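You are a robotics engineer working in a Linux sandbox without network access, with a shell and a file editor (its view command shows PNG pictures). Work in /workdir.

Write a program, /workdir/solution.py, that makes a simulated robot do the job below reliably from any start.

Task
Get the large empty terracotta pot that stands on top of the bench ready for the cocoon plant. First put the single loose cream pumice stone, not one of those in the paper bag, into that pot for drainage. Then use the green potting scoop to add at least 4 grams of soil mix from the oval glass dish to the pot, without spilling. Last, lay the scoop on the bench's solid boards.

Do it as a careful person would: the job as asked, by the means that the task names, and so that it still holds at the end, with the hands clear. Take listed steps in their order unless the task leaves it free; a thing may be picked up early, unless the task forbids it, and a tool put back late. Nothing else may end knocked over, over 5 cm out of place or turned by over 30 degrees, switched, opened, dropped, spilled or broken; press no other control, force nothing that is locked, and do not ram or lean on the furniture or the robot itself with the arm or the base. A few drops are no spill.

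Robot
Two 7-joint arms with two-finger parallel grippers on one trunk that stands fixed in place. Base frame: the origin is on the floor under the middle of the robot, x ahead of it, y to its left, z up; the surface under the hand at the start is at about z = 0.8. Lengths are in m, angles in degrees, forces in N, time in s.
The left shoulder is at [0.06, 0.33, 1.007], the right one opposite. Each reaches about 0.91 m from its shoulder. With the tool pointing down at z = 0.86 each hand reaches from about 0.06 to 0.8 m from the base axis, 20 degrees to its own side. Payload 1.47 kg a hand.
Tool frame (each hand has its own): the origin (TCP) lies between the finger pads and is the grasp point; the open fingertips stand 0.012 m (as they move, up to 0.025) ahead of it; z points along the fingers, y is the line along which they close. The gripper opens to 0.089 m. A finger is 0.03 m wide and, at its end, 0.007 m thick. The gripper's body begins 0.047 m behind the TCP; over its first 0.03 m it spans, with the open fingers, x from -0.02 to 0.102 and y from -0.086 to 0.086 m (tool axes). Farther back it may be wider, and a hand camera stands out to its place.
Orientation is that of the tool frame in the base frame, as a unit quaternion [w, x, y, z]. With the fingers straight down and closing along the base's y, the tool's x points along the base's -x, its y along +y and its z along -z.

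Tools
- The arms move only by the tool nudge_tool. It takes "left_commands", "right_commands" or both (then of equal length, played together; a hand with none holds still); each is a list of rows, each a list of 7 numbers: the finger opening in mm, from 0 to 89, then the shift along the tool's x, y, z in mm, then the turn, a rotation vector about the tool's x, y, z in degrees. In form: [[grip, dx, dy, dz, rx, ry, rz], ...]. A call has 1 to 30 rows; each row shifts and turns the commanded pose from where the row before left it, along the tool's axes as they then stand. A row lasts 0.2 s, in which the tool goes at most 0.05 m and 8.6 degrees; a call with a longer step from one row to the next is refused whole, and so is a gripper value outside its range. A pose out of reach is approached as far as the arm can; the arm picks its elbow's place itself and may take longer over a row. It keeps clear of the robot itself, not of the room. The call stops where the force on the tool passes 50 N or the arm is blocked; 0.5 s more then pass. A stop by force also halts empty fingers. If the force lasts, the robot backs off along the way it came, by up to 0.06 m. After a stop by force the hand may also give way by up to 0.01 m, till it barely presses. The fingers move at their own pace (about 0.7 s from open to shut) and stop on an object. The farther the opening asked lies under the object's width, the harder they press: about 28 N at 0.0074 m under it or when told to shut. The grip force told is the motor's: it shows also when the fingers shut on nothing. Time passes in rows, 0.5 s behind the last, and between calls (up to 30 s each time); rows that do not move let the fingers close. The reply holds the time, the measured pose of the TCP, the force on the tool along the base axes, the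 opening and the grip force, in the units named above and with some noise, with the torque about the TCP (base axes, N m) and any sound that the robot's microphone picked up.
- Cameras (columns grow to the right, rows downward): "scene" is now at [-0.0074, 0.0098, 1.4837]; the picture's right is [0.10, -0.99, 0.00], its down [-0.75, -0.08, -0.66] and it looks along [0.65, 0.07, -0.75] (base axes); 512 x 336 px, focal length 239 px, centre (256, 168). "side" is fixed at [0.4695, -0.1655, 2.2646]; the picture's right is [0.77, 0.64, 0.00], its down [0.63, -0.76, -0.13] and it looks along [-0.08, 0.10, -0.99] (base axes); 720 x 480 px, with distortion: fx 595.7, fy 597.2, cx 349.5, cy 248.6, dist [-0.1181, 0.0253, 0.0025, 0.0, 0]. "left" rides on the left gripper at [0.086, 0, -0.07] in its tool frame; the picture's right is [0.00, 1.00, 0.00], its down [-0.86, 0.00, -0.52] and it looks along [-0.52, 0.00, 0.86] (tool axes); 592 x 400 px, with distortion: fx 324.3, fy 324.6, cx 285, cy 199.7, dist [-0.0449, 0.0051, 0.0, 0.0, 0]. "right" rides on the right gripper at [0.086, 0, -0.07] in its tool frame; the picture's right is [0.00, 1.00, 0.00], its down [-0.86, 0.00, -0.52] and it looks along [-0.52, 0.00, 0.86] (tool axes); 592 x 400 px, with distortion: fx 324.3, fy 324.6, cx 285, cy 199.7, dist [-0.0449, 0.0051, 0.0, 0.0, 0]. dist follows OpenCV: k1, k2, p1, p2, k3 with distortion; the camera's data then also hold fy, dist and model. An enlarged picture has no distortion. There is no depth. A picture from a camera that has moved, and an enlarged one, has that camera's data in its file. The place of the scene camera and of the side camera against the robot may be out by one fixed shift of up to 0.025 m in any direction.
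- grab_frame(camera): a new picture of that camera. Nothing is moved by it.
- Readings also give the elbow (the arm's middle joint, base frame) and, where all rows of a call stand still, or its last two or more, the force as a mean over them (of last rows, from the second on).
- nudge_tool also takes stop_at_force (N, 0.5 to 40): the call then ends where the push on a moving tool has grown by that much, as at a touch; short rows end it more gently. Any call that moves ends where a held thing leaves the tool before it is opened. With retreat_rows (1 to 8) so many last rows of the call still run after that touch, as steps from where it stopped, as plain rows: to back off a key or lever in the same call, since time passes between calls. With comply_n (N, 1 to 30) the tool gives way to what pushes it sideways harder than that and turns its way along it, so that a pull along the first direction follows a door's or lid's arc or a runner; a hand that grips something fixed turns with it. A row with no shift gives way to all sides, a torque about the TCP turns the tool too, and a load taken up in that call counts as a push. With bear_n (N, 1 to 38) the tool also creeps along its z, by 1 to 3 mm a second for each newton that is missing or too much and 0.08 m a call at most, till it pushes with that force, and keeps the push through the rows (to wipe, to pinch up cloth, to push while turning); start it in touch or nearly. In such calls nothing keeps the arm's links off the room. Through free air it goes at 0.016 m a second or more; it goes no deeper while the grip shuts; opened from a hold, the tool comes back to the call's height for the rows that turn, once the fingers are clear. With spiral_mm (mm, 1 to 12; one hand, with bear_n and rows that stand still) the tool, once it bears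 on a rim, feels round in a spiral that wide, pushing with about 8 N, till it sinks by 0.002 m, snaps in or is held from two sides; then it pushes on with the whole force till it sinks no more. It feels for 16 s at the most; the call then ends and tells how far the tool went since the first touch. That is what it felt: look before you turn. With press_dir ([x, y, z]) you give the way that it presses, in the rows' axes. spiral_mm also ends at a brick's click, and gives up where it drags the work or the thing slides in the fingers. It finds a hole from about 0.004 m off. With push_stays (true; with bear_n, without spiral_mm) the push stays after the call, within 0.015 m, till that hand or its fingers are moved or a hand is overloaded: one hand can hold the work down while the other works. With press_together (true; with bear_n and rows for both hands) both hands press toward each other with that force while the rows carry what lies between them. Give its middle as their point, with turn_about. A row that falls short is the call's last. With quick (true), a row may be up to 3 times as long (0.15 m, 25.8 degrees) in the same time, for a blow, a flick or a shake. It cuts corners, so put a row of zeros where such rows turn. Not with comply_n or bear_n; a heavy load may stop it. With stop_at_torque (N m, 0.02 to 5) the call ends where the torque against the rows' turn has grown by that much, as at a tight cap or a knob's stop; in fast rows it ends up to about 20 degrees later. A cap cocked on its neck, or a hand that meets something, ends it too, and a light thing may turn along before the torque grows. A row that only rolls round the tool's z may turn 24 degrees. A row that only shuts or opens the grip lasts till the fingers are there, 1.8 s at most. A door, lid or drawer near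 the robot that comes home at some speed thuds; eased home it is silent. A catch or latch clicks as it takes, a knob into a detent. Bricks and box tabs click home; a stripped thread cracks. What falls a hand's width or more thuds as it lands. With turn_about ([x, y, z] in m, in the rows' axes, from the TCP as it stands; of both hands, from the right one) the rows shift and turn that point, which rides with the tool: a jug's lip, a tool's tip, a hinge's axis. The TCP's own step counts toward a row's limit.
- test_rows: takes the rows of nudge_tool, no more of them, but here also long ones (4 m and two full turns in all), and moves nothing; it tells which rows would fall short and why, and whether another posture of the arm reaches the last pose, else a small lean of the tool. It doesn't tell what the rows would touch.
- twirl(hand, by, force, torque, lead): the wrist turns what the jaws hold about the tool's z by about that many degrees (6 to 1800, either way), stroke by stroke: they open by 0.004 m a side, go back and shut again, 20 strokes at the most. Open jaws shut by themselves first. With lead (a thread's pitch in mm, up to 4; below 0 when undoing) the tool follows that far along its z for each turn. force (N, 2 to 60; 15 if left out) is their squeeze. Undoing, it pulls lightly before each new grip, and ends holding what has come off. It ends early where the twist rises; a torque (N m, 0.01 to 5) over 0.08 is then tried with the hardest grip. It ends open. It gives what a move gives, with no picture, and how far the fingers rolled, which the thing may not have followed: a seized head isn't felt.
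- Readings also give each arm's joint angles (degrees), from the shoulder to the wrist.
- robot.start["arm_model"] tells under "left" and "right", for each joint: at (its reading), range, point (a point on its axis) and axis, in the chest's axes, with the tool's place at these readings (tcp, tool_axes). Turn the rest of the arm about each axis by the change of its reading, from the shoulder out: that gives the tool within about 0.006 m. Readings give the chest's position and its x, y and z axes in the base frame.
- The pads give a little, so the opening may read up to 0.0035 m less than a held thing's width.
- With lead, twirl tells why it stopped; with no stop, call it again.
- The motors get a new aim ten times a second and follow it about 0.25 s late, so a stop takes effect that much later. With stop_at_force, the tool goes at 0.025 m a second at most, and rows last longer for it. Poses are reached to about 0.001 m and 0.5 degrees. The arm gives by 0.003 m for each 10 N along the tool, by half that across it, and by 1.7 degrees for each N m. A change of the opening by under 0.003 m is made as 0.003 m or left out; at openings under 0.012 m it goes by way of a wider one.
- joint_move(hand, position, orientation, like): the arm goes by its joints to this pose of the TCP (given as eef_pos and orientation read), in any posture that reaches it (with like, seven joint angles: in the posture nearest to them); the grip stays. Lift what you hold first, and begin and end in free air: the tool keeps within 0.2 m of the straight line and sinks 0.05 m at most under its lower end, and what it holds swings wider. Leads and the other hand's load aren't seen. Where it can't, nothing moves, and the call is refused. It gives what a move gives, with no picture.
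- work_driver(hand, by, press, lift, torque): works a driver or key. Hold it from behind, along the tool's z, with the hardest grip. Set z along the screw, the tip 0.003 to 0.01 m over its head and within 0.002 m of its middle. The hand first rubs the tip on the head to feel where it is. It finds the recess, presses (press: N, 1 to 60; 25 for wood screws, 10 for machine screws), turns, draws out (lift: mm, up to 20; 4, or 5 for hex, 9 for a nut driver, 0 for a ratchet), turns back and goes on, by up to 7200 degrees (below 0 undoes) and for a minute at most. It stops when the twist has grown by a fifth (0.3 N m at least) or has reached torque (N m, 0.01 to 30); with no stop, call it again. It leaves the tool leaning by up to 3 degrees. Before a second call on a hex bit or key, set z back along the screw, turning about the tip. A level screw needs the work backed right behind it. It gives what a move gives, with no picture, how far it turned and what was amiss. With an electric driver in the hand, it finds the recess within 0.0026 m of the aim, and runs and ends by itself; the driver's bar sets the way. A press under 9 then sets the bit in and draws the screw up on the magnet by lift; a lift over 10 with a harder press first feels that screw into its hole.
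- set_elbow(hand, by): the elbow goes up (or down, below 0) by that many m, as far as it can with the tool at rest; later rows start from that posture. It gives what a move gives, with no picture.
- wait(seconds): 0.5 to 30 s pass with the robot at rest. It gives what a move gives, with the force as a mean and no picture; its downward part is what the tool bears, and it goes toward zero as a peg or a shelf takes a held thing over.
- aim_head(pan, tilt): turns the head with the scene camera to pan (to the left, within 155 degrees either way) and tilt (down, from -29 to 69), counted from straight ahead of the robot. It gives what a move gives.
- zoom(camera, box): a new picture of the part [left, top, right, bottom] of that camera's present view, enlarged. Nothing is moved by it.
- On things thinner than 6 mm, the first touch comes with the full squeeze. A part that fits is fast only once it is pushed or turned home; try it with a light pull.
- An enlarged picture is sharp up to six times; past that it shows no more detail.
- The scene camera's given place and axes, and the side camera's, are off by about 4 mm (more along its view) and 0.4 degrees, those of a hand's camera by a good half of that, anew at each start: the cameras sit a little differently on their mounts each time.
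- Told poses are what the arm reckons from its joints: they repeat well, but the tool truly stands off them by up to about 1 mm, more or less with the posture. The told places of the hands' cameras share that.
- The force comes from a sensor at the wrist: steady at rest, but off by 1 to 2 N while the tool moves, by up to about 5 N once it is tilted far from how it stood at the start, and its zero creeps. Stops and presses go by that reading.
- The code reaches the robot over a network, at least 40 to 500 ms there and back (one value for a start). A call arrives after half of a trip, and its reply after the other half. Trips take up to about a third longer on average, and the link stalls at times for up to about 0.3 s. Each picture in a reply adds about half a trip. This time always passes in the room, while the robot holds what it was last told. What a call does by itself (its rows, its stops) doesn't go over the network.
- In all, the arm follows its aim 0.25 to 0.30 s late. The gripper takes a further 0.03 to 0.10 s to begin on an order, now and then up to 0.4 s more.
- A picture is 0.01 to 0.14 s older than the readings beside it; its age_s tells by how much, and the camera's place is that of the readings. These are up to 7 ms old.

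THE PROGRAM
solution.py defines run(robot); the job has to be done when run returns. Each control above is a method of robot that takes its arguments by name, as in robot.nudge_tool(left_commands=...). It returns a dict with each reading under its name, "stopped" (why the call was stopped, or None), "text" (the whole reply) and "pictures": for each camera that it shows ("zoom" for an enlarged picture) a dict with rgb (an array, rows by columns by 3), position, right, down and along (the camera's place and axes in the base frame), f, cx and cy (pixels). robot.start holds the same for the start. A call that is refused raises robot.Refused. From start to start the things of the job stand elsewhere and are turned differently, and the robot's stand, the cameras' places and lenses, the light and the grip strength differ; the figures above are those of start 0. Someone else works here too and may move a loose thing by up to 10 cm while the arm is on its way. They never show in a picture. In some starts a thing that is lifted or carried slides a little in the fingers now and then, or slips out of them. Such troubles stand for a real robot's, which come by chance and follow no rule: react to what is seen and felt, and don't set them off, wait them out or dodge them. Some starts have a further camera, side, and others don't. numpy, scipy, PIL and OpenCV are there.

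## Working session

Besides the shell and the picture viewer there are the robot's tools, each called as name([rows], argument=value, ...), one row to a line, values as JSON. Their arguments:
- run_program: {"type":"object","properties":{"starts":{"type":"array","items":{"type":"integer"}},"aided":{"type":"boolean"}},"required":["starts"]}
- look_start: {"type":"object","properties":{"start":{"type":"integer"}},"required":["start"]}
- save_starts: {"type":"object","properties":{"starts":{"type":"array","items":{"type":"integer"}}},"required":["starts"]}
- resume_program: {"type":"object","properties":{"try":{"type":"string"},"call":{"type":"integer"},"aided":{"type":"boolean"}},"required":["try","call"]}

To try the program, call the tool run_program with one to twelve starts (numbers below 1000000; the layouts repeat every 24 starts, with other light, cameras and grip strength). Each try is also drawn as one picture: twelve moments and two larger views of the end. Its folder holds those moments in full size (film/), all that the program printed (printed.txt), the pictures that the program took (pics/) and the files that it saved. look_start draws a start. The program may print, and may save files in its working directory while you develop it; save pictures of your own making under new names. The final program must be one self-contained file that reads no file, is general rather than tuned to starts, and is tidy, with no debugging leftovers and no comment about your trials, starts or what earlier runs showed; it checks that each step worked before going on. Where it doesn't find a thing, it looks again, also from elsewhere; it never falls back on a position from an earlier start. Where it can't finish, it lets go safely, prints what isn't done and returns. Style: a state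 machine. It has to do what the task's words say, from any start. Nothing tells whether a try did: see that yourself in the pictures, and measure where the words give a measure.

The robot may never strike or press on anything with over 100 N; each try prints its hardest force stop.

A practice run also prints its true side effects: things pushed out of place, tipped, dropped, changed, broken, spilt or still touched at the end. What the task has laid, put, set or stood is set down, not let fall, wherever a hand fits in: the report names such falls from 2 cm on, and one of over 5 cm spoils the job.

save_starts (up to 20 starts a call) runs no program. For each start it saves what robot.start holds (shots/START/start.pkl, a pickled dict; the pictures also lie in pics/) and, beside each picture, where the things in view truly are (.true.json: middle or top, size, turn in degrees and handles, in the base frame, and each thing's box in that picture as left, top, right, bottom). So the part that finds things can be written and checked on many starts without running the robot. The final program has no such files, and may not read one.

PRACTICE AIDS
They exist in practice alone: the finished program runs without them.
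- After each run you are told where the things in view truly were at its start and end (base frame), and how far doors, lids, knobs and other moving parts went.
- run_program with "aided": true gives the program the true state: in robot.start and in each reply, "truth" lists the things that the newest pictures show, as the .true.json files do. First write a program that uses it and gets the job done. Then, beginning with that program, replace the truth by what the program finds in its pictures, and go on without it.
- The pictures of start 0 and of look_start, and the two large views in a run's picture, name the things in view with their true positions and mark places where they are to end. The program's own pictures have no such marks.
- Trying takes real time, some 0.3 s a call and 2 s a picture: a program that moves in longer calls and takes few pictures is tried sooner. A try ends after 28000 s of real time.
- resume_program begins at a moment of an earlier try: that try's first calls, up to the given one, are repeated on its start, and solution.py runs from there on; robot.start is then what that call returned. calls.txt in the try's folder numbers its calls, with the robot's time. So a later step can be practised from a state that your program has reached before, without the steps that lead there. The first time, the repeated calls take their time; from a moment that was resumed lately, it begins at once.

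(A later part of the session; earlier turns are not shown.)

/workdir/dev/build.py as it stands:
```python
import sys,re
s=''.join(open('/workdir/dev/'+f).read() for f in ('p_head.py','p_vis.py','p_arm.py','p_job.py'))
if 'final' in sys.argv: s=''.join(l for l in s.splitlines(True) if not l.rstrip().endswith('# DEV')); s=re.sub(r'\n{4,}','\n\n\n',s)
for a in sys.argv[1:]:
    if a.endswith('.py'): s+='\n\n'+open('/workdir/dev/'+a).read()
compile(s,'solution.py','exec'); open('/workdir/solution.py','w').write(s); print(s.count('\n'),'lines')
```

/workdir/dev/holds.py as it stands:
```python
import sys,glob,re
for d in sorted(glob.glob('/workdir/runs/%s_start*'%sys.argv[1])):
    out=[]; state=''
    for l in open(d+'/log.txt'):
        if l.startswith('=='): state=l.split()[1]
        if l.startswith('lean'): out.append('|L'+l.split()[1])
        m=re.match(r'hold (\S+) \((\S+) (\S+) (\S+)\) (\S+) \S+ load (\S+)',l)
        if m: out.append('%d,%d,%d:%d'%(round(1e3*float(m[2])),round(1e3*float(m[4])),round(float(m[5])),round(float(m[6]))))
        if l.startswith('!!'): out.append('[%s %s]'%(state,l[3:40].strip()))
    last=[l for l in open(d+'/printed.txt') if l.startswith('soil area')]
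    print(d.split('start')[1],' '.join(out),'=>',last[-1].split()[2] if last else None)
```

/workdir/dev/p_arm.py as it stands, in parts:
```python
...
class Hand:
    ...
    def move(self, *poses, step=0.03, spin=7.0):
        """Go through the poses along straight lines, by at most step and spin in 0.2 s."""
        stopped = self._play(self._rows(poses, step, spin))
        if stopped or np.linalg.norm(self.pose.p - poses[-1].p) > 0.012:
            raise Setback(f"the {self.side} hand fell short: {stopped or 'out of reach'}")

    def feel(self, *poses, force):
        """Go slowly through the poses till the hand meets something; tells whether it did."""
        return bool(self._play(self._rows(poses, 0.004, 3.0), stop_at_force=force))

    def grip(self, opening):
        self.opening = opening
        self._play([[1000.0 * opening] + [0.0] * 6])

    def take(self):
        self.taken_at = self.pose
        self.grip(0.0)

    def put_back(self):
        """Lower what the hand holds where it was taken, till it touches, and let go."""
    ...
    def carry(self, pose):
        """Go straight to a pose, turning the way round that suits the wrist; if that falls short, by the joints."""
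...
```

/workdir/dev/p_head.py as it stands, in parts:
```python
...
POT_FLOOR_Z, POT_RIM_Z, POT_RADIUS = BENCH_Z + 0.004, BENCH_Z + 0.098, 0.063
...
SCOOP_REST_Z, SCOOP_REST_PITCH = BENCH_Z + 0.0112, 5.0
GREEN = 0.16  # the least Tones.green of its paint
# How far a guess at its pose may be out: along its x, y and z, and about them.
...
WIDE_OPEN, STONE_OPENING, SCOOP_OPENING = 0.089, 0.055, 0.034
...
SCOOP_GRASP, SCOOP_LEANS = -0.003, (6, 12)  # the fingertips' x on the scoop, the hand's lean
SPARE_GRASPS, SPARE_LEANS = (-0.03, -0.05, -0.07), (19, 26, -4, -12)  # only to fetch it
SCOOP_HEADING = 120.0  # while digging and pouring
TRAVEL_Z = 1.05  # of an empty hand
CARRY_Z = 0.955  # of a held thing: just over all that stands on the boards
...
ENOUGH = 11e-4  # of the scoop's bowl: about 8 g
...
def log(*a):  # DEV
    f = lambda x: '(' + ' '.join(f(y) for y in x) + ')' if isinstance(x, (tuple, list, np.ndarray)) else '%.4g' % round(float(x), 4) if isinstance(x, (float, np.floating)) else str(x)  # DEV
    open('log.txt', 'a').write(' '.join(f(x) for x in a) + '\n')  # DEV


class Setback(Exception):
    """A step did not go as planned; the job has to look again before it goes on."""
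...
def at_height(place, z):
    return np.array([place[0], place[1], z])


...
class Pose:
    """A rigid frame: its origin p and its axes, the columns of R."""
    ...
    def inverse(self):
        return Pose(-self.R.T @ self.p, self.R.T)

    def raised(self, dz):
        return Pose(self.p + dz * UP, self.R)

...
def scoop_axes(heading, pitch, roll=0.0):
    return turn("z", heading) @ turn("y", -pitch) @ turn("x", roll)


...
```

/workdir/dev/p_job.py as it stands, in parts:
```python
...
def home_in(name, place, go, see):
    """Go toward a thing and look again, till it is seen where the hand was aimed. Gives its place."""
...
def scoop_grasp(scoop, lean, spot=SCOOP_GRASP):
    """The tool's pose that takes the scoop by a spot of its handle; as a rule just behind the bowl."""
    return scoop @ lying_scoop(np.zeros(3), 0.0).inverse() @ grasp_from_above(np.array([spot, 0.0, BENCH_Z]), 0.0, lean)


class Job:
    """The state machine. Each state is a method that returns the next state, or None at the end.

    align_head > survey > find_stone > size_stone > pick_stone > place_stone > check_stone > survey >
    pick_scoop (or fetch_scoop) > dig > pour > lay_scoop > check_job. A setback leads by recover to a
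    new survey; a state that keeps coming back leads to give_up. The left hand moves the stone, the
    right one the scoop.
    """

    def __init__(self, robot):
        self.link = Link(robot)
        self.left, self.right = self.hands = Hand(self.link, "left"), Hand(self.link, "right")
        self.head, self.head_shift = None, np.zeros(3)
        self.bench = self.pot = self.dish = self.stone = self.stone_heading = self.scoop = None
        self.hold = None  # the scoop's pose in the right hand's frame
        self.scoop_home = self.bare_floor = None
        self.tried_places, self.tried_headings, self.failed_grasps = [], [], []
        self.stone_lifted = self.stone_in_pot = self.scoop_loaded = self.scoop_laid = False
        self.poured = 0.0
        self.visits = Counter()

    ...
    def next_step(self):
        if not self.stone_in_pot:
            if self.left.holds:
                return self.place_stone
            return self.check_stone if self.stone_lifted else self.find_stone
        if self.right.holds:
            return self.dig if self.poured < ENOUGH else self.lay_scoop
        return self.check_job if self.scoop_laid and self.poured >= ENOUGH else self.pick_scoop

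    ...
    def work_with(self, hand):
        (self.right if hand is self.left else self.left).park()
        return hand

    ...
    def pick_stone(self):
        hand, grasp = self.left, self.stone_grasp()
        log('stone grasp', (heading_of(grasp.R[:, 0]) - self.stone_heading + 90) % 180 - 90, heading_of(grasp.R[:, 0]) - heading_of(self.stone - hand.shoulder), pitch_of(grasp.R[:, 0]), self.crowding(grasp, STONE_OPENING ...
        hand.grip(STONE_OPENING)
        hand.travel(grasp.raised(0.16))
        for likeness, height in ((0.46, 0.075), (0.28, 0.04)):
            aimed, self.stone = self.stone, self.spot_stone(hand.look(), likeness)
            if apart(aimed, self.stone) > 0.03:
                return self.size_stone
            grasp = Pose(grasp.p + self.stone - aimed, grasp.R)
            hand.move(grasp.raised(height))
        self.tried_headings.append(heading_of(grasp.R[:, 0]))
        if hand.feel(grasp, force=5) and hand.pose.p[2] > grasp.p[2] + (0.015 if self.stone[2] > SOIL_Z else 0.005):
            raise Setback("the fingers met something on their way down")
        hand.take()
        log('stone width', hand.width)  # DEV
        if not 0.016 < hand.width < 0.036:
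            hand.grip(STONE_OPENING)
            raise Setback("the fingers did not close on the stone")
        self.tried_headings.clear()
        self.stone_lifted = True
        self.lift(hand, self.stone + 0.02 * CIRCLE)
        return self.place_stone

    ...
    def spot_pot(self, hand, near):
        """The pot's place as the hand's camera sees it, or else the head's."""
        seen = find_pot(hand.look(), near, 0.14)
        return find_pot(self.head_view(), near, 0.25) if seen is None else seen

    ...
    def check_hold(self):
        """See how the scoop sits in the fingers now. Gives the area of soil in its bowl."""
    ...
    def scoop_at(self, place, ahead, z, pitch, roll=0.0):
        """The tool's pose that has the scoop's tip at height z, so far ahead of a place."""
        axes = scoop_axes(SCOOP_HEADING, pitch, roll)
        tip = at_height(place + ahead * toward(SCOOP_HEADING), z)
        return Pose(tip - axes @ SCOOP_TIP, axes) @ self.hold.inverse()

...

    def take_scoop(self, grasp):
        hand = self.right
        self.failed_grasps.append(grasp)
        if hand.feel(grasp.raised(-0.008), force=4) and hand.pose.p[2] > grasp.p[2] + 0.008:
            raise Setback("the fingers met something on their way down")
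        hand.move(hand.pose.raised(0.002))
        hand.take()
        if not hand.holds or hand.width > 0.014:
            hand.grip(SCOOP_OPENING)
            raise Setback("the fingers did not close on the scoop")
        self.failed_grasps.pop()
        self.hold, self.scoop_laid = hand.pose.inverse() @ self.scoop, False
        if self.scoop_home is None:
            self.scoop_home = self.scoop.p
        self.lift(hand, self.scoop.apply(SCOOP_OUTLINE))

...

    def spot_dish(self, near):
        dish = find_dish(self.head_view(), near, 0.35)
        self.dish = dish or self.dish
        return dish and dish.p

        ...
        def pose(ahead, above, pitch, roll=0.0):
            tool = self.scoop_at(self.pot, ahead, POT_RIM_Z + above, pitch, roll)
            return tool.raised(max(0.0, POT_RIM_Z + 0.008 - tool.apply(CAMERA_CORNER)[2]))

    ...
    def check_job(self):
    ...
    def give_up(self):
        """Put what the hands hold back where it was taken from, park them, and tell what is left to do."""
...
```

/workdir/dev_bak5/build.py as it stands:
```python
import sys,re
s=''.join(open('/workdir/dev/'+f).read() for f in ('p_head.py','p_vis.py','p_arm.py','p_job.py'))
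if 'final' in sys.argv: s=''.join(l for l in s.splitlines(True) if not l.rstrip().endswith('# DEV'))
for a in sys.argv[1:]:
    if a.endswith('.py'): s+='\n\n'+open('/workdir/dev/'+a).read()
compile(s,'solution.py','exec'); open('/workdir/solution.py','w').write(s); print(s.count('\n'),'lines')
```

run_program(starts=[408,409,410,411,412,413,414,415,416,417,418,419])

```text
start 408: the program ran to its end; ended at 134 s after 89 calls; force stops 0; side effects: none; picture: runs/046_start408/film.png
truly, at the start (base frame, m): pumice stone middle [0.36, 0.382, 0.811], turned -6.0 degrees; large terracotta pot middle [0.388, -0.229, 0.849], turned -116.0 degrees; green potting scoop middle [0.402, -0.37, 0.804], turned 9.0 degrees; oval glass dish middle [0.39, 0.1, 0.826], turned -90.0 degrees; potting bench top [0.46, 0.05, 0.8], turned -90.0 degrees; cocoon plant leaf middle [0.528, -0.027, 0.805], turned 40.0 degrees; cocoon plant leaf middle [0.583, 0.041, 0.805], turned -70.0 degrees; sprung prong of the tweezer spoon middle [0.565, 0.261, 0.805], turned to -0.0 degrees (shut 0.0, open 15.0); cocoon plant leaf middle [0.572, -0.103, 0.805], turned -140.0 degrees; tool drawer middle [0.416, 0.05, 0.705], slid to 0.0 (shut 0.0, open 0.32); tweezer spoon middle [0.581, 0.285, 0.805], turned 70.0 degrees
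truly, at the end (base frame, m): pumice stone middle [0.383, -0.234, 0.818], turned -83.0 degrees; large terracotta pot middle [0.388, -0.229, 0.849], turned -116.0 degrees; green potting scoop middle [0.421, -0.412, 0.804], turned 60.0 degrees; oval glass dish middle [0.39, 0.1, 0.826], turned -90.0 degrees; potting bench top [0.46, 0.05, 0.8], turned -90.0 degrees; lid middle [0.6, 0.605, 0.894], turned -90.0 degrees; pebble cup middle [0.575, -0.495, 0.838], turned -90.0 degrees; fertiliser jar middle [0.6, 0.605, 0.849], turned -90.0 degrees; cream glazed pot middle [0.575, -0.335, 0.858], turned -90.0 degrees; fertiliser saucer middle [0.625, 0.44, 0.809], turned -90.0 degrees; kitchen scale tare button middle [0.509, 0.74, 0.819], slid to -0.0 (shut 0.0, open 0.002); moisture meter middle [0.675, -0.668, 0.813], turned -90.0 degrees; tweezer spoon middle [0.581, 0.285, 0.805], turned 70.0 degrees; pot saucer middle [0.575, -0.71, 0.81], turned -90.0 degrees; sprung prong of the tweezer spoon middle [0.565, 0.261, 0.805], turned to -0.0 degrees (shut 0.0, open 15.0)
truly, parts that move: sprung prong of the tweezer spoon turns from 0 (shut) to 15 (open) degrees: -0 at the start, -0 to -0 on the way, -0 at the end; tool drawer slides from 0 (shut) to 320 (open) mm: 0 at the start, 0 to 0 on the way, 0 at the end; kitchen scale tare button slides from 0 (shut) to 2 (open) mm: -0 at the start, -0 to -0 on the way, -0 at the end; label drawer slides from 0 (shut) to 320 (open) mm: 0 at the start, 0 to 0 on the way, 0 at the end; cloth drawer slides from 0 (shut) to 320 (open) mm: 0 at the start, 0 to 0 on the way, 0 at the end
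soil area 34.8 poured 12.5 {'survey': 2}
Done: the stone and the soil mix are in the pot, and the scoop lies on the bench.

start 409: the program ran to its end; ended at 168 s after 90 calls; force stops 0; side effects: none; picture: runs/046_start409/film.png
truly, at the start (base frame, m): pumice stone middle [0.357, 0.313, 0.811], turned -39.0 degrees; large terracotta pot middle [0.408, -0.222, 0.849], turned 143.0 degrees; green potting scoop middle [0.343, -0.392, 0.804], turned -148.0 degrees; oval glass dish middle [0.361, 0.105, 0.826], turned -88.0 degrees; potting bench top [0.46, 0.05, 0.8], turned -90.0 degrees; cream glazed pot middle [0.575, -0.335, 0.858], turned -90.0 degrees; shrivelled leaf middle [0.543, -0.182, 0.803], turned -55.0 degrees; cocoon plant leaf middle [0.528, -0.028, 0.805], turned 40.0 degrees; pebble cup middle [0.575, -0.495, 0.838], turned -90.0 degrees; cocoon plant leaf middle [0.583, 0.041, 0.805], turned -70.0 degrees
truly, at the end (base frame, m): pumice stone middle [0.416, -0.187, 0.819], turned 117.0 degrees; large terracotta pot middle [0.408, -0.222, 0.849], turned 143.0 degrees; green potting scoop middle [0.373, -0.44, 0.804], turned 60.0 degrees; oval glass dish middle [0.361, 0.105, 0.826], turned -88.0 degrees; potting bench top [0.46, 0.05, 0.8], turned -90.0 degrees; lid middle [0.6, 0.605, 0.894], turned -90.0 degrees; pebble cup middle [0.575, -0.495, 0.838], turned -90.0 degrees; fertiliser jar middle [0.6, 0.605, 0.849], turned -90.0 degrees; cream glazed pot middle [0.575, -0.335, 0.858], turned -90.0 degrees; fertiliser saucer middle [0.625, 0.44, 0.809], turned -90.0 degrees; kitchen scale tare button middle [0.509, 0.74, 0.819], slid to -0.0 (shut 0.0, open 0.002); moisture meter middle [0.675,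 -0.668, 0.813], turned -90.0 degrees; pot saucer middle [0.575, -0.71, 0.81], turned -90.0 degrees; tweezer spoon middle [0.581, 0.285, 0.805], turned 70.0 degrees; sprung prong of the tweezer spoon middle [0.565, 0.261, 0.805], turned to -0.0 degrees (shut 0.0, open 15.0)
truly, parts that move: sprung prong of the tweezer spoon turns from 0 (shut) to 15 (open) degrees: -0 at the start, -0 to -0 on the way, -0 at the end; cloth drawer slides from 0 (shut) to 320 (open) mm: 0 at the start, 0 to 0 on the way, 0 at the end; kitchen scale tare button slides from 0 (shut) to 2 (open) mm: -0 at the start, -0 to -0 on the way, -0 at the end; tool drawer slides from 0 (shut) to 320 (open) mm: 0 at the start, 0 to 0 on the way, 0 at the end; label drawer slides from 0 (shut) to 320 (open) mm: 0 at the start, 0 to 0 on the way, 0 at the end
soil area 30.0 poured 13.3 {'survey': 2}
Done: the stone and the soil mix are in the pot, and the scoop lies on the bench.

start 410: the program ran to its end; ended at 177 s after 99 calls; force stops 0; side effects: none; picture: runs/046_start410/film.png
truly, at the start (base frame, m): pumice stone middle [0.346, 0.275, 0.811], turned -63.0 degrees; large terracotta pot middle [0.45, -0.2, 0.849], turned -90.0 degrees; green potting scoop middle [0.341, -0.435, 0.804], turned -72.0 degrees; oval glass dish middle [0.44, 0.05, 0.826], turned -90.0 degrees; potting bench top [0.51, 0.0, 0.8], turned -90.0 degrees; cream glazed pot middle [0.625, -0.385, 0.858], turned -90.0 degrees; cocoon plant leaf middle [0.578, -0.078, 0.805], turned 40.0 degrees; cocoon plant leaf middle [0.633, -0.009, 0.805], turned -70.0 degrees; pebble cup middle [0.625, -0.545, 0.838], turned -90.0 degrees; shrivelled leaf middle [0.593, -0.232, 0.803],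 turned -55.0 degrees; tool drawer middle [0.466, 0.0, 0.705], slid to 0.0 (shut 0.0, open 0.32); sprung prong of the tweezer spoon middle [0.615, 0.211, 0.805], turned to -0.0 degrees (shut 0.0, open 15.0); cocoon plant leaf middle [0.622, -0.153, 0.805], turned -140.0 degrees; tweezer spoon middle [0.631, 0.235, 0.805], turned 70.0 degrees; cloth drawer middle [0.467, -0.533, 0.705], slid to 0.0 (shut 0.0, open 0.32)
truly, at the end (base frame, m): pumice stone middle [0.429, -0.216, 0.815], turned -65.0 degrees; large terracotta pot middle [0.45, -0.2, 0.849], turned -90.0 degrees; green potting scoop middle [0.37, -0.431, 0.804], turned 60.0 degrees; oval glass dish middle [0.44, 0.05, 0.826], turned -90.0 degrees; potting bench top [0.51, 0.0, 0.8], turned -90.0 degrees; lid middle [0.65, 0.555, 0.894], turned -90.0 degrees; pebble cup middle [0.625, -0.545, 0.838], turned -90.0 degrees; cream glazed pot middle [0.625, -0.385, 0.858], turned -90.0 degrees; fertiliser jar middle [0.65, 0.555, 0.849], turned -90.0 degrees; kitchen scale tare button middle [0.559, 0.69, 0.819], slid to -0.0 (shut 0.0, open 0.002); fertiliser saucer middle [0.675, 0.39, 0.809], turned -90.0 degrees
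truly, parts that move: tool drawer slides from 0 (shut) to 320 (open) mm: 0 at the start, 0 to 0 on the way, 0 at the end; sprung prong of the tweezer spoon turns from 0 (shut) to 15 (open) degrees: -0 at the start, -0 to -0 on the way, -0 at the end; cloth drawer slides from 0 (shut) to 320 (open) mm: 0 at the start, 0 to 0 on the way, 0 at the end; kitchen scale tare button slides from 0 (shut) to 2 (open) mm: -0 at the start, -0 to -0 on the way, -0 at the end; label drawer slides from 0 (shut) to 320 (open) mm: 0 at the start, 0 to 0 on the way, 0 at the end
soil area 33.2 poured 16.9 {'survey': 2}
Done: the stone and the soil mix are in the pot, and the scoop lies on the bench.

start 411: the program ran to its end; ended at 143 s after 89 calls; force stops 0; side effects: none; picture: runs/046_start411/film.png
truly, at the start (base frame, m): pumice stone middle [0.517, 0.529, 0.811], turned -99.0 degrees; large terracotta pot middle [0.371, -0.214, 0.849], turned 37.0 degrees; green potting scoop middle [0.425, -0.437, 0.804], turned 32.0 degrees; oval glass dish middle [0.44, 0.1, 0.826], turned -90.0 degrees; potting bench top [0.51, 0.05, 0.8], turned -90.0 degrees; cocoon plant leaf middle [0.578, -0.028, 0.805], turned 40.0 degrees
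truly, at the end (base frame, m): pumice stone middle [0.382, -0.208, 0.819], turned 74.0 degrees; large terracotta pot middle [0.371, -0.214, 0.849], turned 37.0 degrees; green potting scoop middle [0.41, -0.437, 0.804], turned 60.0 degrees; oval glass dish middle [0.44, 0.1, 0.826], turned -90.0 degrees; potting bench top [0.51, 0.05, 0.8], turned -90.0 degrees; lid middle [0.65, 0.605, 0.894], turned -90.0 degrees; pebble cup middle [0.625, -0.495, 0.838], turned -90.0 degrees; fertiliser jar middle [0.65, 0.605, 0.849], turned -90.0 degrees; cream glazed pot middle [0.625, -0.335, 0.858], turned -90.0 degrees; fertiliser saucer middle [0.675, 0.44, 0.809], turned -90.0 degrees; kitchen scale tare button middle [0.559, 0.74, 0.819], slid to -0.0 (shut 0.0, open 0.002)
truly, parts that move: kitchen scale tare button slides from 0 (shut) to 2 (open) mm: -0 at the start, -0 to -0 on the way, -0 at the end; label drawer slides from 0 (shut) to 320 (open) mm: 0 at the start, 0 to 0 on the way, 0 at the end; sprung prong of the tweezer spoon turns from 0 (shut) to 15 (open) degrees: -0 at the start, -0 to -0 on the way, -0 at the end; tool drawer slides from 0 (shut) to 320 (open) mm: 0 at the start, 0 to 0 on the way, 0 at the end; cloth drawer slides from 0 (shut) to 320 (open) mm: 0 at the start, 0 to 0 on the way, 0 at the end
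soil area 47.6 poured 15.7 {'survey': 2}
Done: the stone and the soil mix are in the pot, and the scoop lies on the bench.

start 412: the program ran to its end; ended at 145 s after 96 calls; force stops 0; side effects: none; picture: runs/046_start412/film.png
truly, at the start (base frame, m): pumice stone middle [0.514, 0.363, 0.811], turned 177.0 degrees; large terracotta pot middle [0.418, -0.123, 0.849], turned -176.0 degrees; green potting scoop middle [0.349, -0.296, 0.804], turned 155.0 degrees; oval glass dish middle [0.398, 0.137, 0.826], turned -89.0 degrees; potting bench top [0.51, 0.05, 0.8], turned -90.0 degrees; cream glazed pot middle [0.625, -0.335, 0.858], turned -90.0 degrees; shrivelled leaf middle [0.593, -0.182, 0.803], turned -55.0 degrees; cocoon plant leaf middle [0.622, -0.103, 0.805], turned -140.0 degrees; cocoon plant leaf middle [0.578, -0.027, 0.805], turned 40.0 degrees
truly, at the end (base frame, m): pumice stone middle [0.42, -0.119, 0.818], turned 109.0 degrees; large terracotta pot middle [0.418, -0.123, 0.849], turned -176.0 degrees; green potting scoop middle [0.349, -0.343, 0.804], turned 90.0 degrees; oval glass dish middle [0.398, 0.137, 0.826], turned -89.0 degrees; potting bench top [0.51, 0.05, 0.8], turned -90.0 degrees; lid middle [0.65, 0.605, 0.894], turned -90.0 degrees; pebble cup middle [0.625, -0.495, 0.838], turned -90.0 degrees; fertiliser jar middle [0.65, 0.605, 0.849], turned -90.0 degrees; cream glazed pot middle [0.625, -0.335, 0.858], turned -90.0 degrees; fertiliser saucer middle [0.675, 0.44, 0.809], turned -90.0 degrees; kitchen scale tare button middle [0.559, 0.74, 0.819], slid to -0.0 (shut 0.0, open 0.002); tweezer spoon middle [0.631, 0.285, 0.805], turned 70.0 degrees
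truly, parts that move: tool drawer slides from 0 (shut) to 320 (open) mm: 0 at the start, 0 to 0 on the way, 0 at the end; kitchen scale tare button slides from 0 (shut) to 2 (open) mm: -0 at the start, -0 to -0 on the way, -0 at the end; label drawer slides from 0 (shut) to 320 (open) mm: 0 at the start, 0 to 0 on the way, 0 at the end; sprung prong of the tweezer spoon turns from 0 (shut) to 15 (open) degrees: -0 at the start, -0 to -0 on the way, -0 at the end; cloth drawer slides from 0 (shut) to 320 (open) mm: 0 at the start, 0 to 0 on the way, 0 at the end
size_stone: the stone is not where it seemed to be
soil area 39.6 poured 13.5 {'survey': 3, 'find_stone': 2, 'size_stone': 2}
Done: the stone and the soil mix are in the pot, and the scoop lies on the bench.

start 413: the program ran to its end; ended at 173 s after 89 calls; force stops 0; side effects: none; picture: runs/046_start413/film.png
truly, at the start (base frame, m): pumice stone middle [0.286, 0.346, 0.811], turned 179.0 degrees; large terracotta pot middle [0.359, -0.159, 0.849], turned 82.0 degrees; green potting scoop middle [0.329, -0.382, 0.804], turned 8.0 degrees; oval glass dish middle [0.324, 0.122, 0.826], turned -104.0 degrees; potting bench top [0.46, 0.05, 0.8], turned -90.0 degrees; cream glazed pot middle [0.575, -0.335, 0.858], turned -90.0 degrees; shrivelled leaf middle [0.543, -0.182, 0.803], turned -55.0 degrees; cocoon plant leaf middle [0.528, -0.028, 0.805], turned 40.0 degrees; cocoon plant leaf middle [0.572, -0.103, 0.805], turned -140.0 degrees; cocoon plant leaf middle [0.583, 0.041, 0.805], turned -70.0 degrees; pebble cup middle [0.575, -0.495, 0.838], turned -90.0 degrees; sprung prong of the tweezer spoon middle [0.565, 0.261, 0.805], turned to -0.0 degrees (shut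 0.0, open 15.0)
truly, at the end (base frame, m): pumice stone middle [0.363, -0.163, 0.818], turned 132.0 degrees; large terracotta pot middle [0.359, -0.159, 0.849], turned 82.0 degrees; green potting scoop middle [0.341, -0.392, 0.804], turned 61.0 degrees; oval glass dish middle [0.324, 0.122, 0.826], turned -104.0 degrees; potting bench top [0.46, 0.05, 0.8], turned -90.0 degrees; lid middle [0.6, 0.605, 0.894], turned -90.0 degrees; pebble cup middle [0.575, -0.495, 0.838], turned -90.0 degrees; fertiliser jar middle [0.6, 0.605, 0.849], turned -90.0 degrees; cream glazed pot middle [0.575, -0.335, 0.858], turned -90.0 degrees; fertiliser saucer middle [0.625, 0.44, 0.809], turned -90.0 degrees; kitchen scale tare button middle [0.509, 0.74, 0.819], slid to -0.0 (shut 0.0, open 0.002); tweezer spoon middle [0.581, 0.285, 0.805], turned 70.0 degrees; moisture meter middle [0.675, -0.668, 0.813], turned -90.0 degrees; pot saucer middle [0.575, -0.71, 0.81], turned -90.0 degrees; sprung prong of the tweezer spoon middle [0.565, 0.261, 0.805], turned to -0.0 degrees (shut 0.0, open 15.0)
truly, parts that move: sprung prong of the tweezer spoon turns from 0 (shut) to 15 (open) degrees: -0 at the start, -0 to -0 on the way, -0 at the end; kitchen scale tare button slides from 0 (shut) to 2 (open) mm: -0 at the start, -0 to -0 on the way, -0 at the end; tool drawer slides from 0 (shut) to 320 (open) mm: 0 at the start, 0 to 0 on the way, 0 at the end; label drawer slides from 0 (shut) to 320 (open) mm: 0 at the start, 0 to 0 on the way, 0 at the end; cloth drawer slides from 0 (shut) to 320 (open) mm: 0 at the start, 0 to 0 on the way, 0 at the end
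soil area 28.4 poured 13.2 {'survey': 2}
Done: the stone and the soil mix are in the pot, and the scoop lies on the bench.

start 414: the program ran to its end; ended at 146 s after 89 calls; force stops 0; side effects: none; picture: runs/046_start414/film.png
truly, at the start (base frame, m): pumice stone middle [0.468, 0.358, 0.811], turned 89.0 degrees; large terracotta pot middle [0.471, -0.194, 0.849], turned -80.0 degrees; green potting scoop middle [0.395, -0.336, 0.804], turned -19.0 degrees; oval glass dish middle [0.369, 0.105, 0.826], turned -80.0 degrees; potting bench top [0.51, 0.05, 0.8], turned -90.0 degrees
truly, at the end (base frame, m): pumice stone middle [0.496, -0.192, 0.815], turned 87.0 degrees; large terracotta pot middle [0.471, -0.194, 0.849], turned -80.0 degrees; green potting scoop middle [0.398, -0.442, 0.804], turned 60.0 degrees; oval glass dish middle [0.369, 0.105, 0.826], turned -80.0 degrees; lid middle [0.65, 0.605, 0.894], turned -90.0 degrees; pebble cup middle [0.625, -0.495, 0.838], turned -90.0 degrees; fertiliser jar middle [0.65, 0.605, 0.849], turned -90.0 degrees; cream glazed pot middle [0.625, -0.335, 0.858], turned -90.0 degrees; fertiliser saucer middle [0.675, 0.44, 0.809], turned -90.0 degrees; kitchen scale tare button middle [0.559, 0.74, 0.819], slid to -0.0 (shut 0.0, open 0.002)
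truly, parts that move: kitchen scale tare button slides from 0 (shut) to 2 (open) mm: -0 at the start, -0 to -0 on the way, -0 at the end; sprung prong of the tweezer spoon turns from 0 (shut) to 15 (open) degrees: -0 at the start, -0 to -0 on the way, -0 at the end; label drawer slides from 0 (shut) to 320 (open) mm: 0 at the start, 0 to 0 on the way, 0 at the end; tool drawer slides from 0 (shut) to 320 (open) mm: 0 at the start, 0 to 0 on the way, 0 at the end; cloth drawer slides from 0 (shut) to 320 (open) mm: 0 at the start, 0 to 0 on the way, 0 at the end
soil area 39.7 poured 12.1 {'survey': 2}
Done: the stone and the soil mix are in the pot, and the scoop lies on the bench.

start 415: the program ran to its end; ended at 145 s after 89 calls; force stops 0; side effects: none; picture: runs/046_start415/film.png
truly, at the start (base frame, m): pumice stone middle [0.337, 0.402, 0.811], turned -177.0 degrees; large terracotta pot middle [0.387, -0.175, 0.849], turned 113.0 degrees; green potting scoop middle [0.453, -0.374, 0.804], turned 50.0 degrees; oval glass dish middle [0.44, 0.15, 0.826], turned -90.0 degrees; potting bench top [0.51, 0.1, 0.8], turned -90.0 degrees; cocoon plant leaf middle [0.578, 0.022, 0.805], turned 40.0 degrees; cream glazed pot middle [0.625, -0.285, 0.858], turned -90.0 degrees; shrivelled leaf middle [0.593, -0.132, 0.803], turned -55.0 degrees
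truly, at the end (base frame, m): pumice stone middle [0.409, -0.173, 0.815], turned 71.0 degrees; large terracotta pot middle [0.387, -0.175, 0.849], turned 113.0 degrees; green potting scoop middle [0.452, -0.419, 0.804], turned 31.0 degrees; oval glass dish middle [0.44, 0.15, 0.826], turned -90.0 degrees; potting bench top [0.51, 0.1, 0.8], turned -90.0 degrees; lid middle [0.65, 0.655, 0.894], turned -90.0 degrees; pebble cup middle [0.625, -0.445, 0.838], turned -90.0 degrees; fertiliser jar middle [0.65, 0.655, 0.849], turned -90.0 degrees; cream glazed pot middle [0.625, -0.285, 0.858], turned -90.0 degrees; fertiliser saucer middle [0.675, 0.49, 0.809], turned -90.0 degrees; pot saucer middle [0.625, -0.66, 0.81], turned -90.0 degrees; tweezer spoon middle [0.631, 0.335, 0.805], turned 70.0 degrees; sprung prong of the tweezer spoon middle [0.615, 0.311, 0.805], turned to -0.0 degrees (shut 0.0, open 15.0)
truly, parts that move: sprung prong of the tweezer spoon turns from 0 (shut) to 15 (open) degrees: -0 at the start, -0 to -0 on the way, -0 at the end; label drawer slides from 0 (shut) to 320 (open) mm: 0 at the start, 0 to 0 on the way, 0 at the end; tool drawer slides from 0 (shut) to 320 (open) mm: 0 at the start, 0 to 0 on the way, 0 at the end; cloth drawer slides from 0 (shut) to 320 (open) mm: 0 at the start, 0 to 0 on the way, 0 at the end
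soil area 34.8 poured 13.2 {'survey': 2}
Done: the stone and the soil mix are in the pot, and the scoop lies on the bench.

start 416: the program ran to its end; ended at 144 s after 90 calls; force stops 0; side effects: none; picture: runs/046_start416/film.png
truly, at the start (base frame, m): pumice stone middle [0.534, 0.436, 0.811], turned 17.0 degrees; large terracotta pot middle [0.4, -0.15, 0.849], turned -90.0 degrees; green potting scoop middle [0.4, -0.41, 0.804], turned -135.0 degrees; oval glass dish middle [0.368, 0.12, 0.826], turned 86.0 degrees; potting bench top [0.46, 0.05, 0.8], turned -90.0 degrees; shrivelled leaf middle [0.543, -0.182, 0.803], turned -55.0 degrees; cream glazed pot middle [0.575, -0.335, 0.858], turned -90.0 degrees; cocoon plant leaf middle [0.528, -0.028, 0.805], turned 40.0 degrees; cocoon plant leaf middle [0.572, -0.103, 0.805], turned -140.0 degrees
truly, at the end (base frame, m): pumice stone middle [0.409, -0.158, 0.818], turned -44.0 degrees; large terracotta pot middle [0.4, -0.15, 0.849], turned -90.0 degrees; green potting scoop middle [0.405, -0.438, 0.804], turned 60.0 degrees; oval glass dish middle [0.368, 0.12, 0.826], turned 86.0 degrees; potting bench top [0.46, 0.05, 0.8], turned -90.0 degrees; lid middle [0.6, 0.605, 0.894], turned -90.0 degrees; pebble cup middle [0.575, -0.495, 0.838], turned -90.0 degrees; fertiliser jar middle [0.6, 0.605, 0.849], turned -90.0 degrees; cream glazed pot middle [0.575, -0.335, 0.858], turned -90.0 degrees; fertiliser saucer middle [0.625, 0.44, 0.809], turned -90.0 degrees; kitchen scale tare button middle [0.509, 0.74, 0.819], slid to -0.0 (shut 0.0, open 0.002); moisture meter middle [0.675, -0.668, 0.813], turned -90.0 degrees; tweezer spoon middle [0.581, 0.285, 0.805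], turned 70.0 degrees; pot saucer middle [0.575, -0.71, 0.81], turned -90.0 degrees; sprung prong of the tweezer spoon middle [0.565, 0.261, 0.805], turned to -0.0 degrees (shut 0.0, open 15.0)
truly, parts that move: sprung prong of the tweezer spoon turns from 0 (shut) to 15 (open) degrees: -0 at the start, -0 to -0 on the way, -0 at the end; tool drawer slides from 0 (shut) to 320 (open) mm: 0 at the start, 0 to 0 on the way, 0 at the end; kitchen scale tare button slides from 0 (shut) to 2 (open) mm: -0 at the start, -0 to -0 on the way, -0 at the end; label drawer slides from 0 (shut) to 320 (open) mm: 0 at the start, 0 to 0 on the way, 0 at the end; cloth drawer slides from 0 (shut) to 320 (open) mm: 0 at the start, 0 to 0 on the way, 0 at the end
soil area 29.5 poured 17.9 {'survey': 2}
Done: the stone and the soil mix are in the pot, and the scoop lies on the bench.

start 417: the program ran to its end; ended at 151 s after 89 calls; force stops 0; side effects: none; picture: runs/046_start417/film.png
truly, at the start (base frame, m): pumice stone middle [0.534, 0.181, 0.811], turned 48.0 degrees; large terracotta pot middle [0.339, -0.145, 0.849], turned 70.0 degrees; green potting scoop middle [0.318, -0.29, 0.804], turned -179.0 degrees; oval glass dish middle [0.319, 0.122, 0.826], turned 97.0 degrees; potting bench top [0.46, 0.05, 0.8], turned -90.0 degrees; cream glazed pot middle [0.575, -0.335, 0.858], turned -90.0 degrees; shrivelled leaf middle [0.543, -0.182, 0.803], turned -55.0 degrees; cocoon plant leaf middle [0.528, -0.028, 0.805], turned 40.0 degrees; cocoon plant leaf middle [0.583, 0.041, 0.805], turned -70.0 degrees; pebble cup middle [0.575, -0.495, 0.838], turned -90.0 degrees; cocoon plant leaf middle [0.572, -0.103, 0.805], turned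 -140.0 degrees; sprung prong of the tweezer spoon middle [0.565, 0.261, 0.805], turned to -0.0 degrees (shut 0.0, open 15.0)
truly, at the end (base frame, m): pumice stone middle [0.371, -0.152, 0.815], turned 15.0 degrees; large terracotta pot middle [0.339, -0.145, 0.849], turned 70.0 degrees; green potting scoop middle [0.335, -0.334, 0.804], turned 60.0 degrees; oval glass dish middle [0.319, 0.122, 0.826], turned 97.0 degrees; potting bench top [0.46, 0.05, 0.8], turned -90.0 degrees; lid middle [0.6, 0.605, 0.894], turned -90.0 degrees; pebble cup middle [0.575, -0.495, 0.838], turned -90.0 degrees; fertiliser jar middle [0.6, 0.605, 0.849], turned -90.0 degrees; cream glazed pot middle [0.575, -0.335, 0.858], turned -90.0 degrees; fertiliser saucer middle [0.625, 0.44, 0.809], turned -90.0 degrees; kitchen scale tare button middle [0.509, 0.74, 0.819], slid to -0.0 (shut 0.0, open 0.002); moisture meter middle [0.675, -0.668, 0.813], turned -90.0 degrees; tweezer spoon middle [0.581, 0.285, 0.805], turned 70.0 degrees; pot saucer middle [0.575, -0.71, 0.81], turned -90.0 degrees; sprung prong of the tweezer spoon middle [0.565, 0.261, 0.805], turned to -0.0 degrees (shut 0.0, open 15.0)
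truly, parts that move: sprung prong of the tweezer spoon turns from 0 (shut) to 15 (open) degrees: -0 at the start, -0 to -0 on the way, -0 at the end; kitchen scale tare button slides from 0 (shut) to 2 (open) mm: -0 at the start, -0 to -0 on the way, -0 at the end; tool drawer slides from 0 (shut) to 320 (open) mm: 0 at the start, 0 to 0 on the way, 0 at the end; cloth drawer slides from 0 (shut) to 320 (open) mm: 0 at the start, 0 to 0 on the way, 0 at the end
soil area 37.0 poured 13.7 {'survey': 2}
Done: the stone and the soil mix are in the pot, and the scoop lies on the bench.

start 418: the program ran to its end; ended at 158 s after 90 calls; force stops 0; side effects: none; picture: runs/046_start418/film.png
truly, at the start (base frame, m): pumice stone middle [0.52, 0.449, 0.811], turned -158.0 degrees; large terracotta pot middle [0.423, -0.209, 0.849], turned 23.0 degrees; green potting scoop middle [0.332, -0.459, 0.804], turned -97.0 degrees; oval glass dish middle [0.39, 0.05, 0.826], turned -90.0 degrees; potting bench top [0.46, 0.0, 0.8], turned -90.0 degrees
truly, at the end (base frame, m): pumice stone middle [0.44, -0.189, 0.818], turned 119.0 degrees; large terracotta pot middle [0.423, -0.209, 0.849], turned 23.0 degrees; green potting scoop middle [0.333, -0.471, 0.804], turned 60.0 degrees; oval glass dish middle [0.39, 0.05, 0.826], turned -90.0 degrees; potting bench top [0.46, 0.0, 0.8], turned -90.0 degrees; lid middle [0.6, 0.555, 0.894], turned -90.0 degrees; pebble cup middle [0.575, -0.545, 0.838], turned -90.0 degrees; cream glazed pot middle [0.575, -0.385, 0.858], turned -90.0 degrees; fertiliser jar middle [0.6, 0.555, 0.849], turned -90.0 degrees; kitchen scale tare button middle [0.509, 0.69, 0.819], slid to -0.0 (shut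 0.0, open 0.002); fertiliser saucer middle [0.625, 0.39, 0.809], turned -90.0 degrees; moisture meter middle [0.675, -0.718, 0.813], turned -90.0 degrees
truly, parts that move: kitchen scale tare button slides from 0 (shut) to 2 (open) mm: -0 at the start, -0 to -0 on the way, -0 at the end; tool drawer slides from 0 (shut) to 320 (open) mm: 0 at the start, 0 to 0 on the way, 0 at the end; sprung prong of the tweezer spoon turns from 0 (shut) to 15 (open) degrees: -0 at the start, -0 to -0 on the way, -0 at the end; label drawer slides from 0 (shut) to 320 (open) mm: 0 at the start, 0 to 0 on the way, 0 at the end; cloth drawer slides from 0 (shut) to 320 (open) mm: 0 at the start, 0 to 0 on the way, 0 at the end
soil area 42.2 poured 16.1 {'survey': 2}
Done: the stone and the soil mix are in the pot, and the scoop lies on the bench.

start 419: the program ran to its end; ended at 175 s after 89 calls; force stops 0; side effects: none; picture: runs/046_start419/film.png
truly, at the start (base frame, m): pumice stone middle [0.512, 0.251, 0.811], turned -129.0 degrees; large terracotta pot middle [0.364, -0.155, 0.849], turned 37.0 degrees; green potting scoop middle [0.297, -0.418, 0.804], turned 106.0 degrees; oval glass dish middle [0.352, 0.081, 0.826], turned -180.0 degrees; potting bench top [0.46, 0.0, 0.8], turned -90.0 degrees; cocoon plant leaf middle [0.528, -0.078, 0.805], turned 40.0 degrees; cocoon plant leaf middle [0.583, -0.009, 0.805], turned -70.0 degrees; sprung prong of the tweezer spoon middle [0.565, 0.211, 0.805], turned to -0.0 degrees (shut 0.0, open 15.0); tool drawer middle [0.416, 0.0, 0.705], slid to 0.0 (shut 0.0, open 0.32); cocoon plant leaf middle [0.572, -0.153, 0.805], turned -140.0 degrees; tweezer spoon middle [0.581, 0.235, 0.805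], turned 70.0 degrees; shrivelled leaf middle [0.543, -0.232, 0.803], turned -55.0 degrees
truly, at the end (base frame, m): pumice stone middle [0.392, -0.16, 0.816], turned -99.0 degrees; large terracotta pot middle [0.364, -0.155, 0.849], turned 37.0 degrees; green potting scoop middle [0.33, -0.42, 0.804], turned 60.0 degrees; oval glass dish middle [0.352, 0.081, 0.826], turned -180.0 degrees; potting bench top [0.46, 0.0, 0.8], turned -90.0 degrees; lid middle [0.6, 0.555, 0.894], turned -90.0 degrees; pebble cup middle [0.575, -0.545, 0.838], turned -90.0 degrees; cream glazed pot middle [0.575, -0.385, 0.858], turned -90.0 degrees; fertiliser jar middle [0.6, 0.555, 0.849], turned -90.0 degrees; kitchen scale tare button middle [0.509, 0.69, 0.819], slid to -0.0 (shut 0.0, open 0.002); fertiliser saucer middle [0.625, 0.39, 0.809], turned -90.0 degrees; moisture meter middle [0.675, -0.718, 0.813], turned -90.0 degrees
truly, parts that move: sprung prong of the tweezer spoon turns from 0 (shut) to 15 (open) degrees: -0 at the start, -0 to -0 on the way, -0 at the end; tool drawer slides from 0 (shut) to 320 (open) mm: 0 at the start, 0 to 0 on the way, 0 at the end; kitchen scale tare button slides from 0 (shut) to 2 (open) mm: -0 at the start, -0 to -0 on the way, -0 at the end; label drawer slides from 0 (shut) to 320 (open) mm: 0 at the start, 0 to 0 on the way, 0 at the end; cloth drawer slides from 0 (shut) to 320 (open) mm: 0 at the start, 0 to 0 on the way, 0 at the end
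soil area 38.7 poured 16.5 {'survey': 2}
Done: the stone and the soil mix are in the pot, and the scoop lies on the bench.
```

```bash
cd /workdir/dev; python holds.py 046 | cut -c1-300; grep -vE "nudge|joint" ../runs/046_start412/log.txt | head -30 | cut -c1-160; for d in ../runs/046_*; do echo $d $(grep -E 'stone (widths|grasp|width)|!!' $d/log.txt | tr '\n' '|'); done
```

```text
408 |L6 4,16,1:0 3,16,0:11 3,16,0:12 4,17,1:12 3,17,1:0 4,16,1:0 => 34.8
409 |L6 6,14,0:0 5,13,0:12 6,13,0:13 6,13,2:13 4,15,0:0 4,14,1:0 => 30.0
410 |L6 -3,19,3:0 -7,19,3:10 -7,20,3:11 -8,20,2:11 -7,19,6:16 -6,19,10:17 -6,19,11:17 -6,23,9:0 -6,21,7:0 => 33.2
411 |L6 -3,14,3:0 -5,14,4:12 -4,14,4:15 -4,13,6:16 -5,16,5:0 -6,15,2:0 => 47.6
412 [size_stone the stone is not where it seemed to b] |L6 8,13,0:0 7,12,0:12 7,12,1:13 7,12,2:13 5,15,-1:0 7,13,1:0 => 39.6
413 |L6 3,18,1:0 3,18,0:11 3,19,1:13 2,19,2:13 3,21,1:0 3,19,1:0 => 28.4
414 |L6 4,13,1:0 6,12,1:12 5,12,2:12 6,13,2:12 5,13,2:0 5,13,2:0 => 39.7
415 |L6 5,16,0:0 4,15,0:11 4,15,1:13 4,16,1:13 4,16,1:0 4,16,1:0 => 34.8
416 |L6 3,15,1:0 2,16,0:17 2,16,0:18 3,16,1:18 2,17,1:0 2,16,1:0 => 29.5
417 |L6 4,18,1:0 4,17,0:13 2,18,1:14 3,18,1:14 2,22,-2:0 3,18,1:0 => 37.0
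418 |L6 12,18,6:7 10,18,12:16 10,20,13:16 8,22,15:16 2,26,20:0 -3,24,20:0 => 42.2
419 |L6 -3,17,2:0 -1,16,3:16 -1,17,2:16 -1,16,4:17 -5,17,6:0 -6,17,7:0 => 38.7
== align_head 0
pot 0.8255 (0.4048 -0.117 0.898)
pot 0.9926 (0.4205 -0.1206 0.898)
shift (0.0157 -0.0036 -0)
== survey 9.8
pot 0.8352 (0.421 -0.1208 0.898)
dish 0.8916 (0.4 0.14 0.84) 90
scoop 0.922 (0.36 -0.296 0.8112) 155
== find_stone 11.8
stones (0.6189 (0.6305 0.5905)) (0.5923 (0.5142 0.3657)) (0.5346 (0.5139 0.3672))
== size_stone 11.8
stones (0.216 (0.6425 0.503)) (0.1962 (0.6421 0.5027)) (0.1513 (0.552 0.726))
!! the stone is not where it seemed to be
== recover 16.7
== survey 16.7
pot 0.8335 (0.4208 -0.1207 0.898)
dish 0.8916 (0.4 0.138 0.84) 90
scoop 0.9186 (0.36 -0.296 0.8112) 155
== find_stone 19.8
stones (0.5927 (0.6315 0.589)) (0.5622 (0.5134 0.3654)) (0.5477 (0.5141 0.3672))
== size_stone 19.8
stones (1.003 (0.5131 0.3651)) (0.976 (0.5132 0.3653)) (0.216 (0.4696 0.2124))
stone widths 25.09 30.25 102
== pick_stone 24.9
stone grasp 0 7.597 15 0
stones (0.942 (0.5131 0.3655)) (0.9087 (0.5131 0.3655)) (0.2118 (0.465 0.2145))
stones (0.9532 (0.5134 0.3651)) (0.9497 (0.5131 0.3651)) (0.2149 (0.429 0.2343))
stone width 0.0235
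inward (0 0 0)
== place_stone 39.2
../runs/046_start408 stone widths 24.94 30.39 94|stone grasp 0 -4.765 0 0|stone width 0.0232|
../runs/046_start409 stone widths 24.03 31.88 62|stone grasp -90 65.24 0 0|stone width 0.0273|
../runs/046_start410 stone widths 25.19 29.39 36|stone grasp 0 -42.77 0 0|stone width 0.0228|
../runs/046_start411 stone widths 25.05 30.53 2|stone grasp 0 68.34 0 0|stone width 0.023|
../runs/046_start412 !! the stone is not where it seemed to be|stone widths 25.09 30.25 102|stone grasp 0 7.597 15 0|stone width 0.0235|
../runs/046_start413 stone widths 24.03 29.43 -82|stone grasp 0 3.543 0 0|stone width 0.023|
../runs/046_start414 stone widths 25.24 30.72 8|stone grasp 0 -85.96 0 0|stone width 0.0229|
../runs/046_start415 stone widths 24.69 30.04 100|stone grasp 0 -4.414 0 0|stone width 0.0228|
../runs/046_start416 stone widths 25.11 30.38 114|stone grasp -30 -18.01 15 0.2322|stone width 0.0237|
../runs/046_start417 stone widths 25.17 30.68 148|stone grasp 0 -104.7 0 0|stone width 0.0232|
../runs/046_start418 stone widths 25.2 30.48 -60|stone grasp -80 -64.76 15 0.139|stone width 0.0281|
../runs/046_start419 stone widths 25.05 30.1 -30|stone grasp -90 -19.68 15 0.0082|stone width 0.0289|
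```

```bash
cd /workdir/dev; for f in head vis arm job; do cp p_$f.py p_$f.d; done
python - <<'E'
j=open('p_job.py').read()
j=j.replace('''    def spot_dish(self, near):''','''    def deepen_grip(self):
        """On the boards only the fingertips reach the handle: rest it across the pot's rim and take it deeper."""
        hand = self.work_with(self.right)
        self.pot = home_in("pot", self.pot, lambda pot: hand.carry(self.scoop_at(pot, 0.03, CARRY_Z, 0)),
                           lambda pot: self.spot_pot(hand, pot))
        self.check_hold()
        rest = Pose(at_height(self.pot, SCOOP_ON_RIM_Z), scoop_axes(SCOOP_HEADING, SCOOP_ON_RIM_PITCH))
        down = rest @ self.hold.inverse()
        hand.move(down.raised(CARRY_Z - SCOOP_ON_RIM_Z), down.raised(0.02))
        touched = hand.feel(down.raised(-0.012), force=2)
        log('rim', touched, hand.pose.p[2] - down.p[2])  # DEV
        if not touched or hand.pose.p[2] > down.p[2] + 0.012:
            raise Setback("the scoop did not come to rest on the pot's rim")
        hand.grip(hand.width + 0.01)
        hand.move(scoop_grasp(rest, SCOOP_LEANS[0]).raised(-DEEPER_GRIP), step=0.004, spin=3)
        self.close_on_scoop(rest)
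        self.grip_is_deep = True
        hand.move(hand.pose.raised(CARRY_Z + DEEPER_GRIP - SCOOP_ON_RIM_Z), step=0.015)
        return self.dig

    def spot_dish(self, near):''')
j=j.replace('''    def take_scoop(self, grasp):
''','''    def close_on_scoop(self, scoop):
        hand = self.right
        hand.grip(0.0)
        if not hand.holds or hand.width > 0.014:
            hand.grip(SCOOP_OPENING)
            raise Setback("the fingers did not close on the scoop")
        self.hold = hand.pose.inverse() @ scoop

    def take_scoop(self, grasp):
''')
j=j.replace('''        hand.take()
        if not hand.holds or hand.width > 0.014:
            hand.grip(SCOOP_OPENING)
            raise Setback("the fingers did not close on the scoop")
        self.failed_grasps.pop()
        self.hold, self.scoop_laid = hand.pose.inverse() @ self.scoop, False
''','''        self.close_on_scoop(self.scoop)
        self.failed_grasps.pop()
        hand.taken_at, self.scoop_laid, self.grip_is_deep = hand.pose, False, False
''')
j=j.replace('''        hand.take()
        log('stone width\'''','''        hand.taken_at = hand.pose
        hand.grip(0.0)
        log('stone width\'''')
j=j.replace('''            return self.dig if self.poured < ENOUGH else self.lay_scoop
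''','''            if self.poured >= ENOUGH:
                return self.lay_scoop
            return self.dig if self.grip_is_deep or self.visits["deepen_grip"] > 2 else self.deepen_grip
''')
j=j.replace("self.stone_lifted = self.stone_in_pot = self.scoop_loaded = self.scoop_laid = False","self.stone_lifted = self.stone_in_pot = self.grip_is_deep = self.scoop_loaded = self.scoop_laid = False")
j=j.replace('''    pick_scoop (or fetch_scoop) > dig > pour > lay_scoop > check_job. A setback leads by recover to a
    new survey; a state that keeps coming back leads to give_up. The left hand moves the stone, the
    right one the scoop.''','''    pick_scoop (or fetch_scoop) > deepen_grip > dig > pour > lay_scoop > check_job. A setback leads by
    recover to a new survey; a state that keeps coming back leads to give_up. The left hand moves the
    stone, the right one the scoop.''')
open('p_job.py','w').write(j)
a=open('p_arm.py').read()
a=a.replace('''    def take(self):
        self.taken_at = self.pose
        self.grip(0.0)

''','')
open('p_arm.py','w').write(a)
h=open('p_head.py').read()
h=h.replace('''GREEN = 0.16''','''SCOOP_ON_RIM_Z, SCOOP_ON_RIM_PITCH = POT_RIM_Z + 0.009, 7.0
GREEN = 0.16''')
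h=h.replace('''SCOOP_HEADING = 120.0''','''DEEPER_GRIP = 0.01  # than the boards allow
SCOOP_HEADING = 120.0''')
open('p_head.py','w').write(h)
E
grep -n "take()" p_*.py; python build.py
```

```text
1331 lines
```

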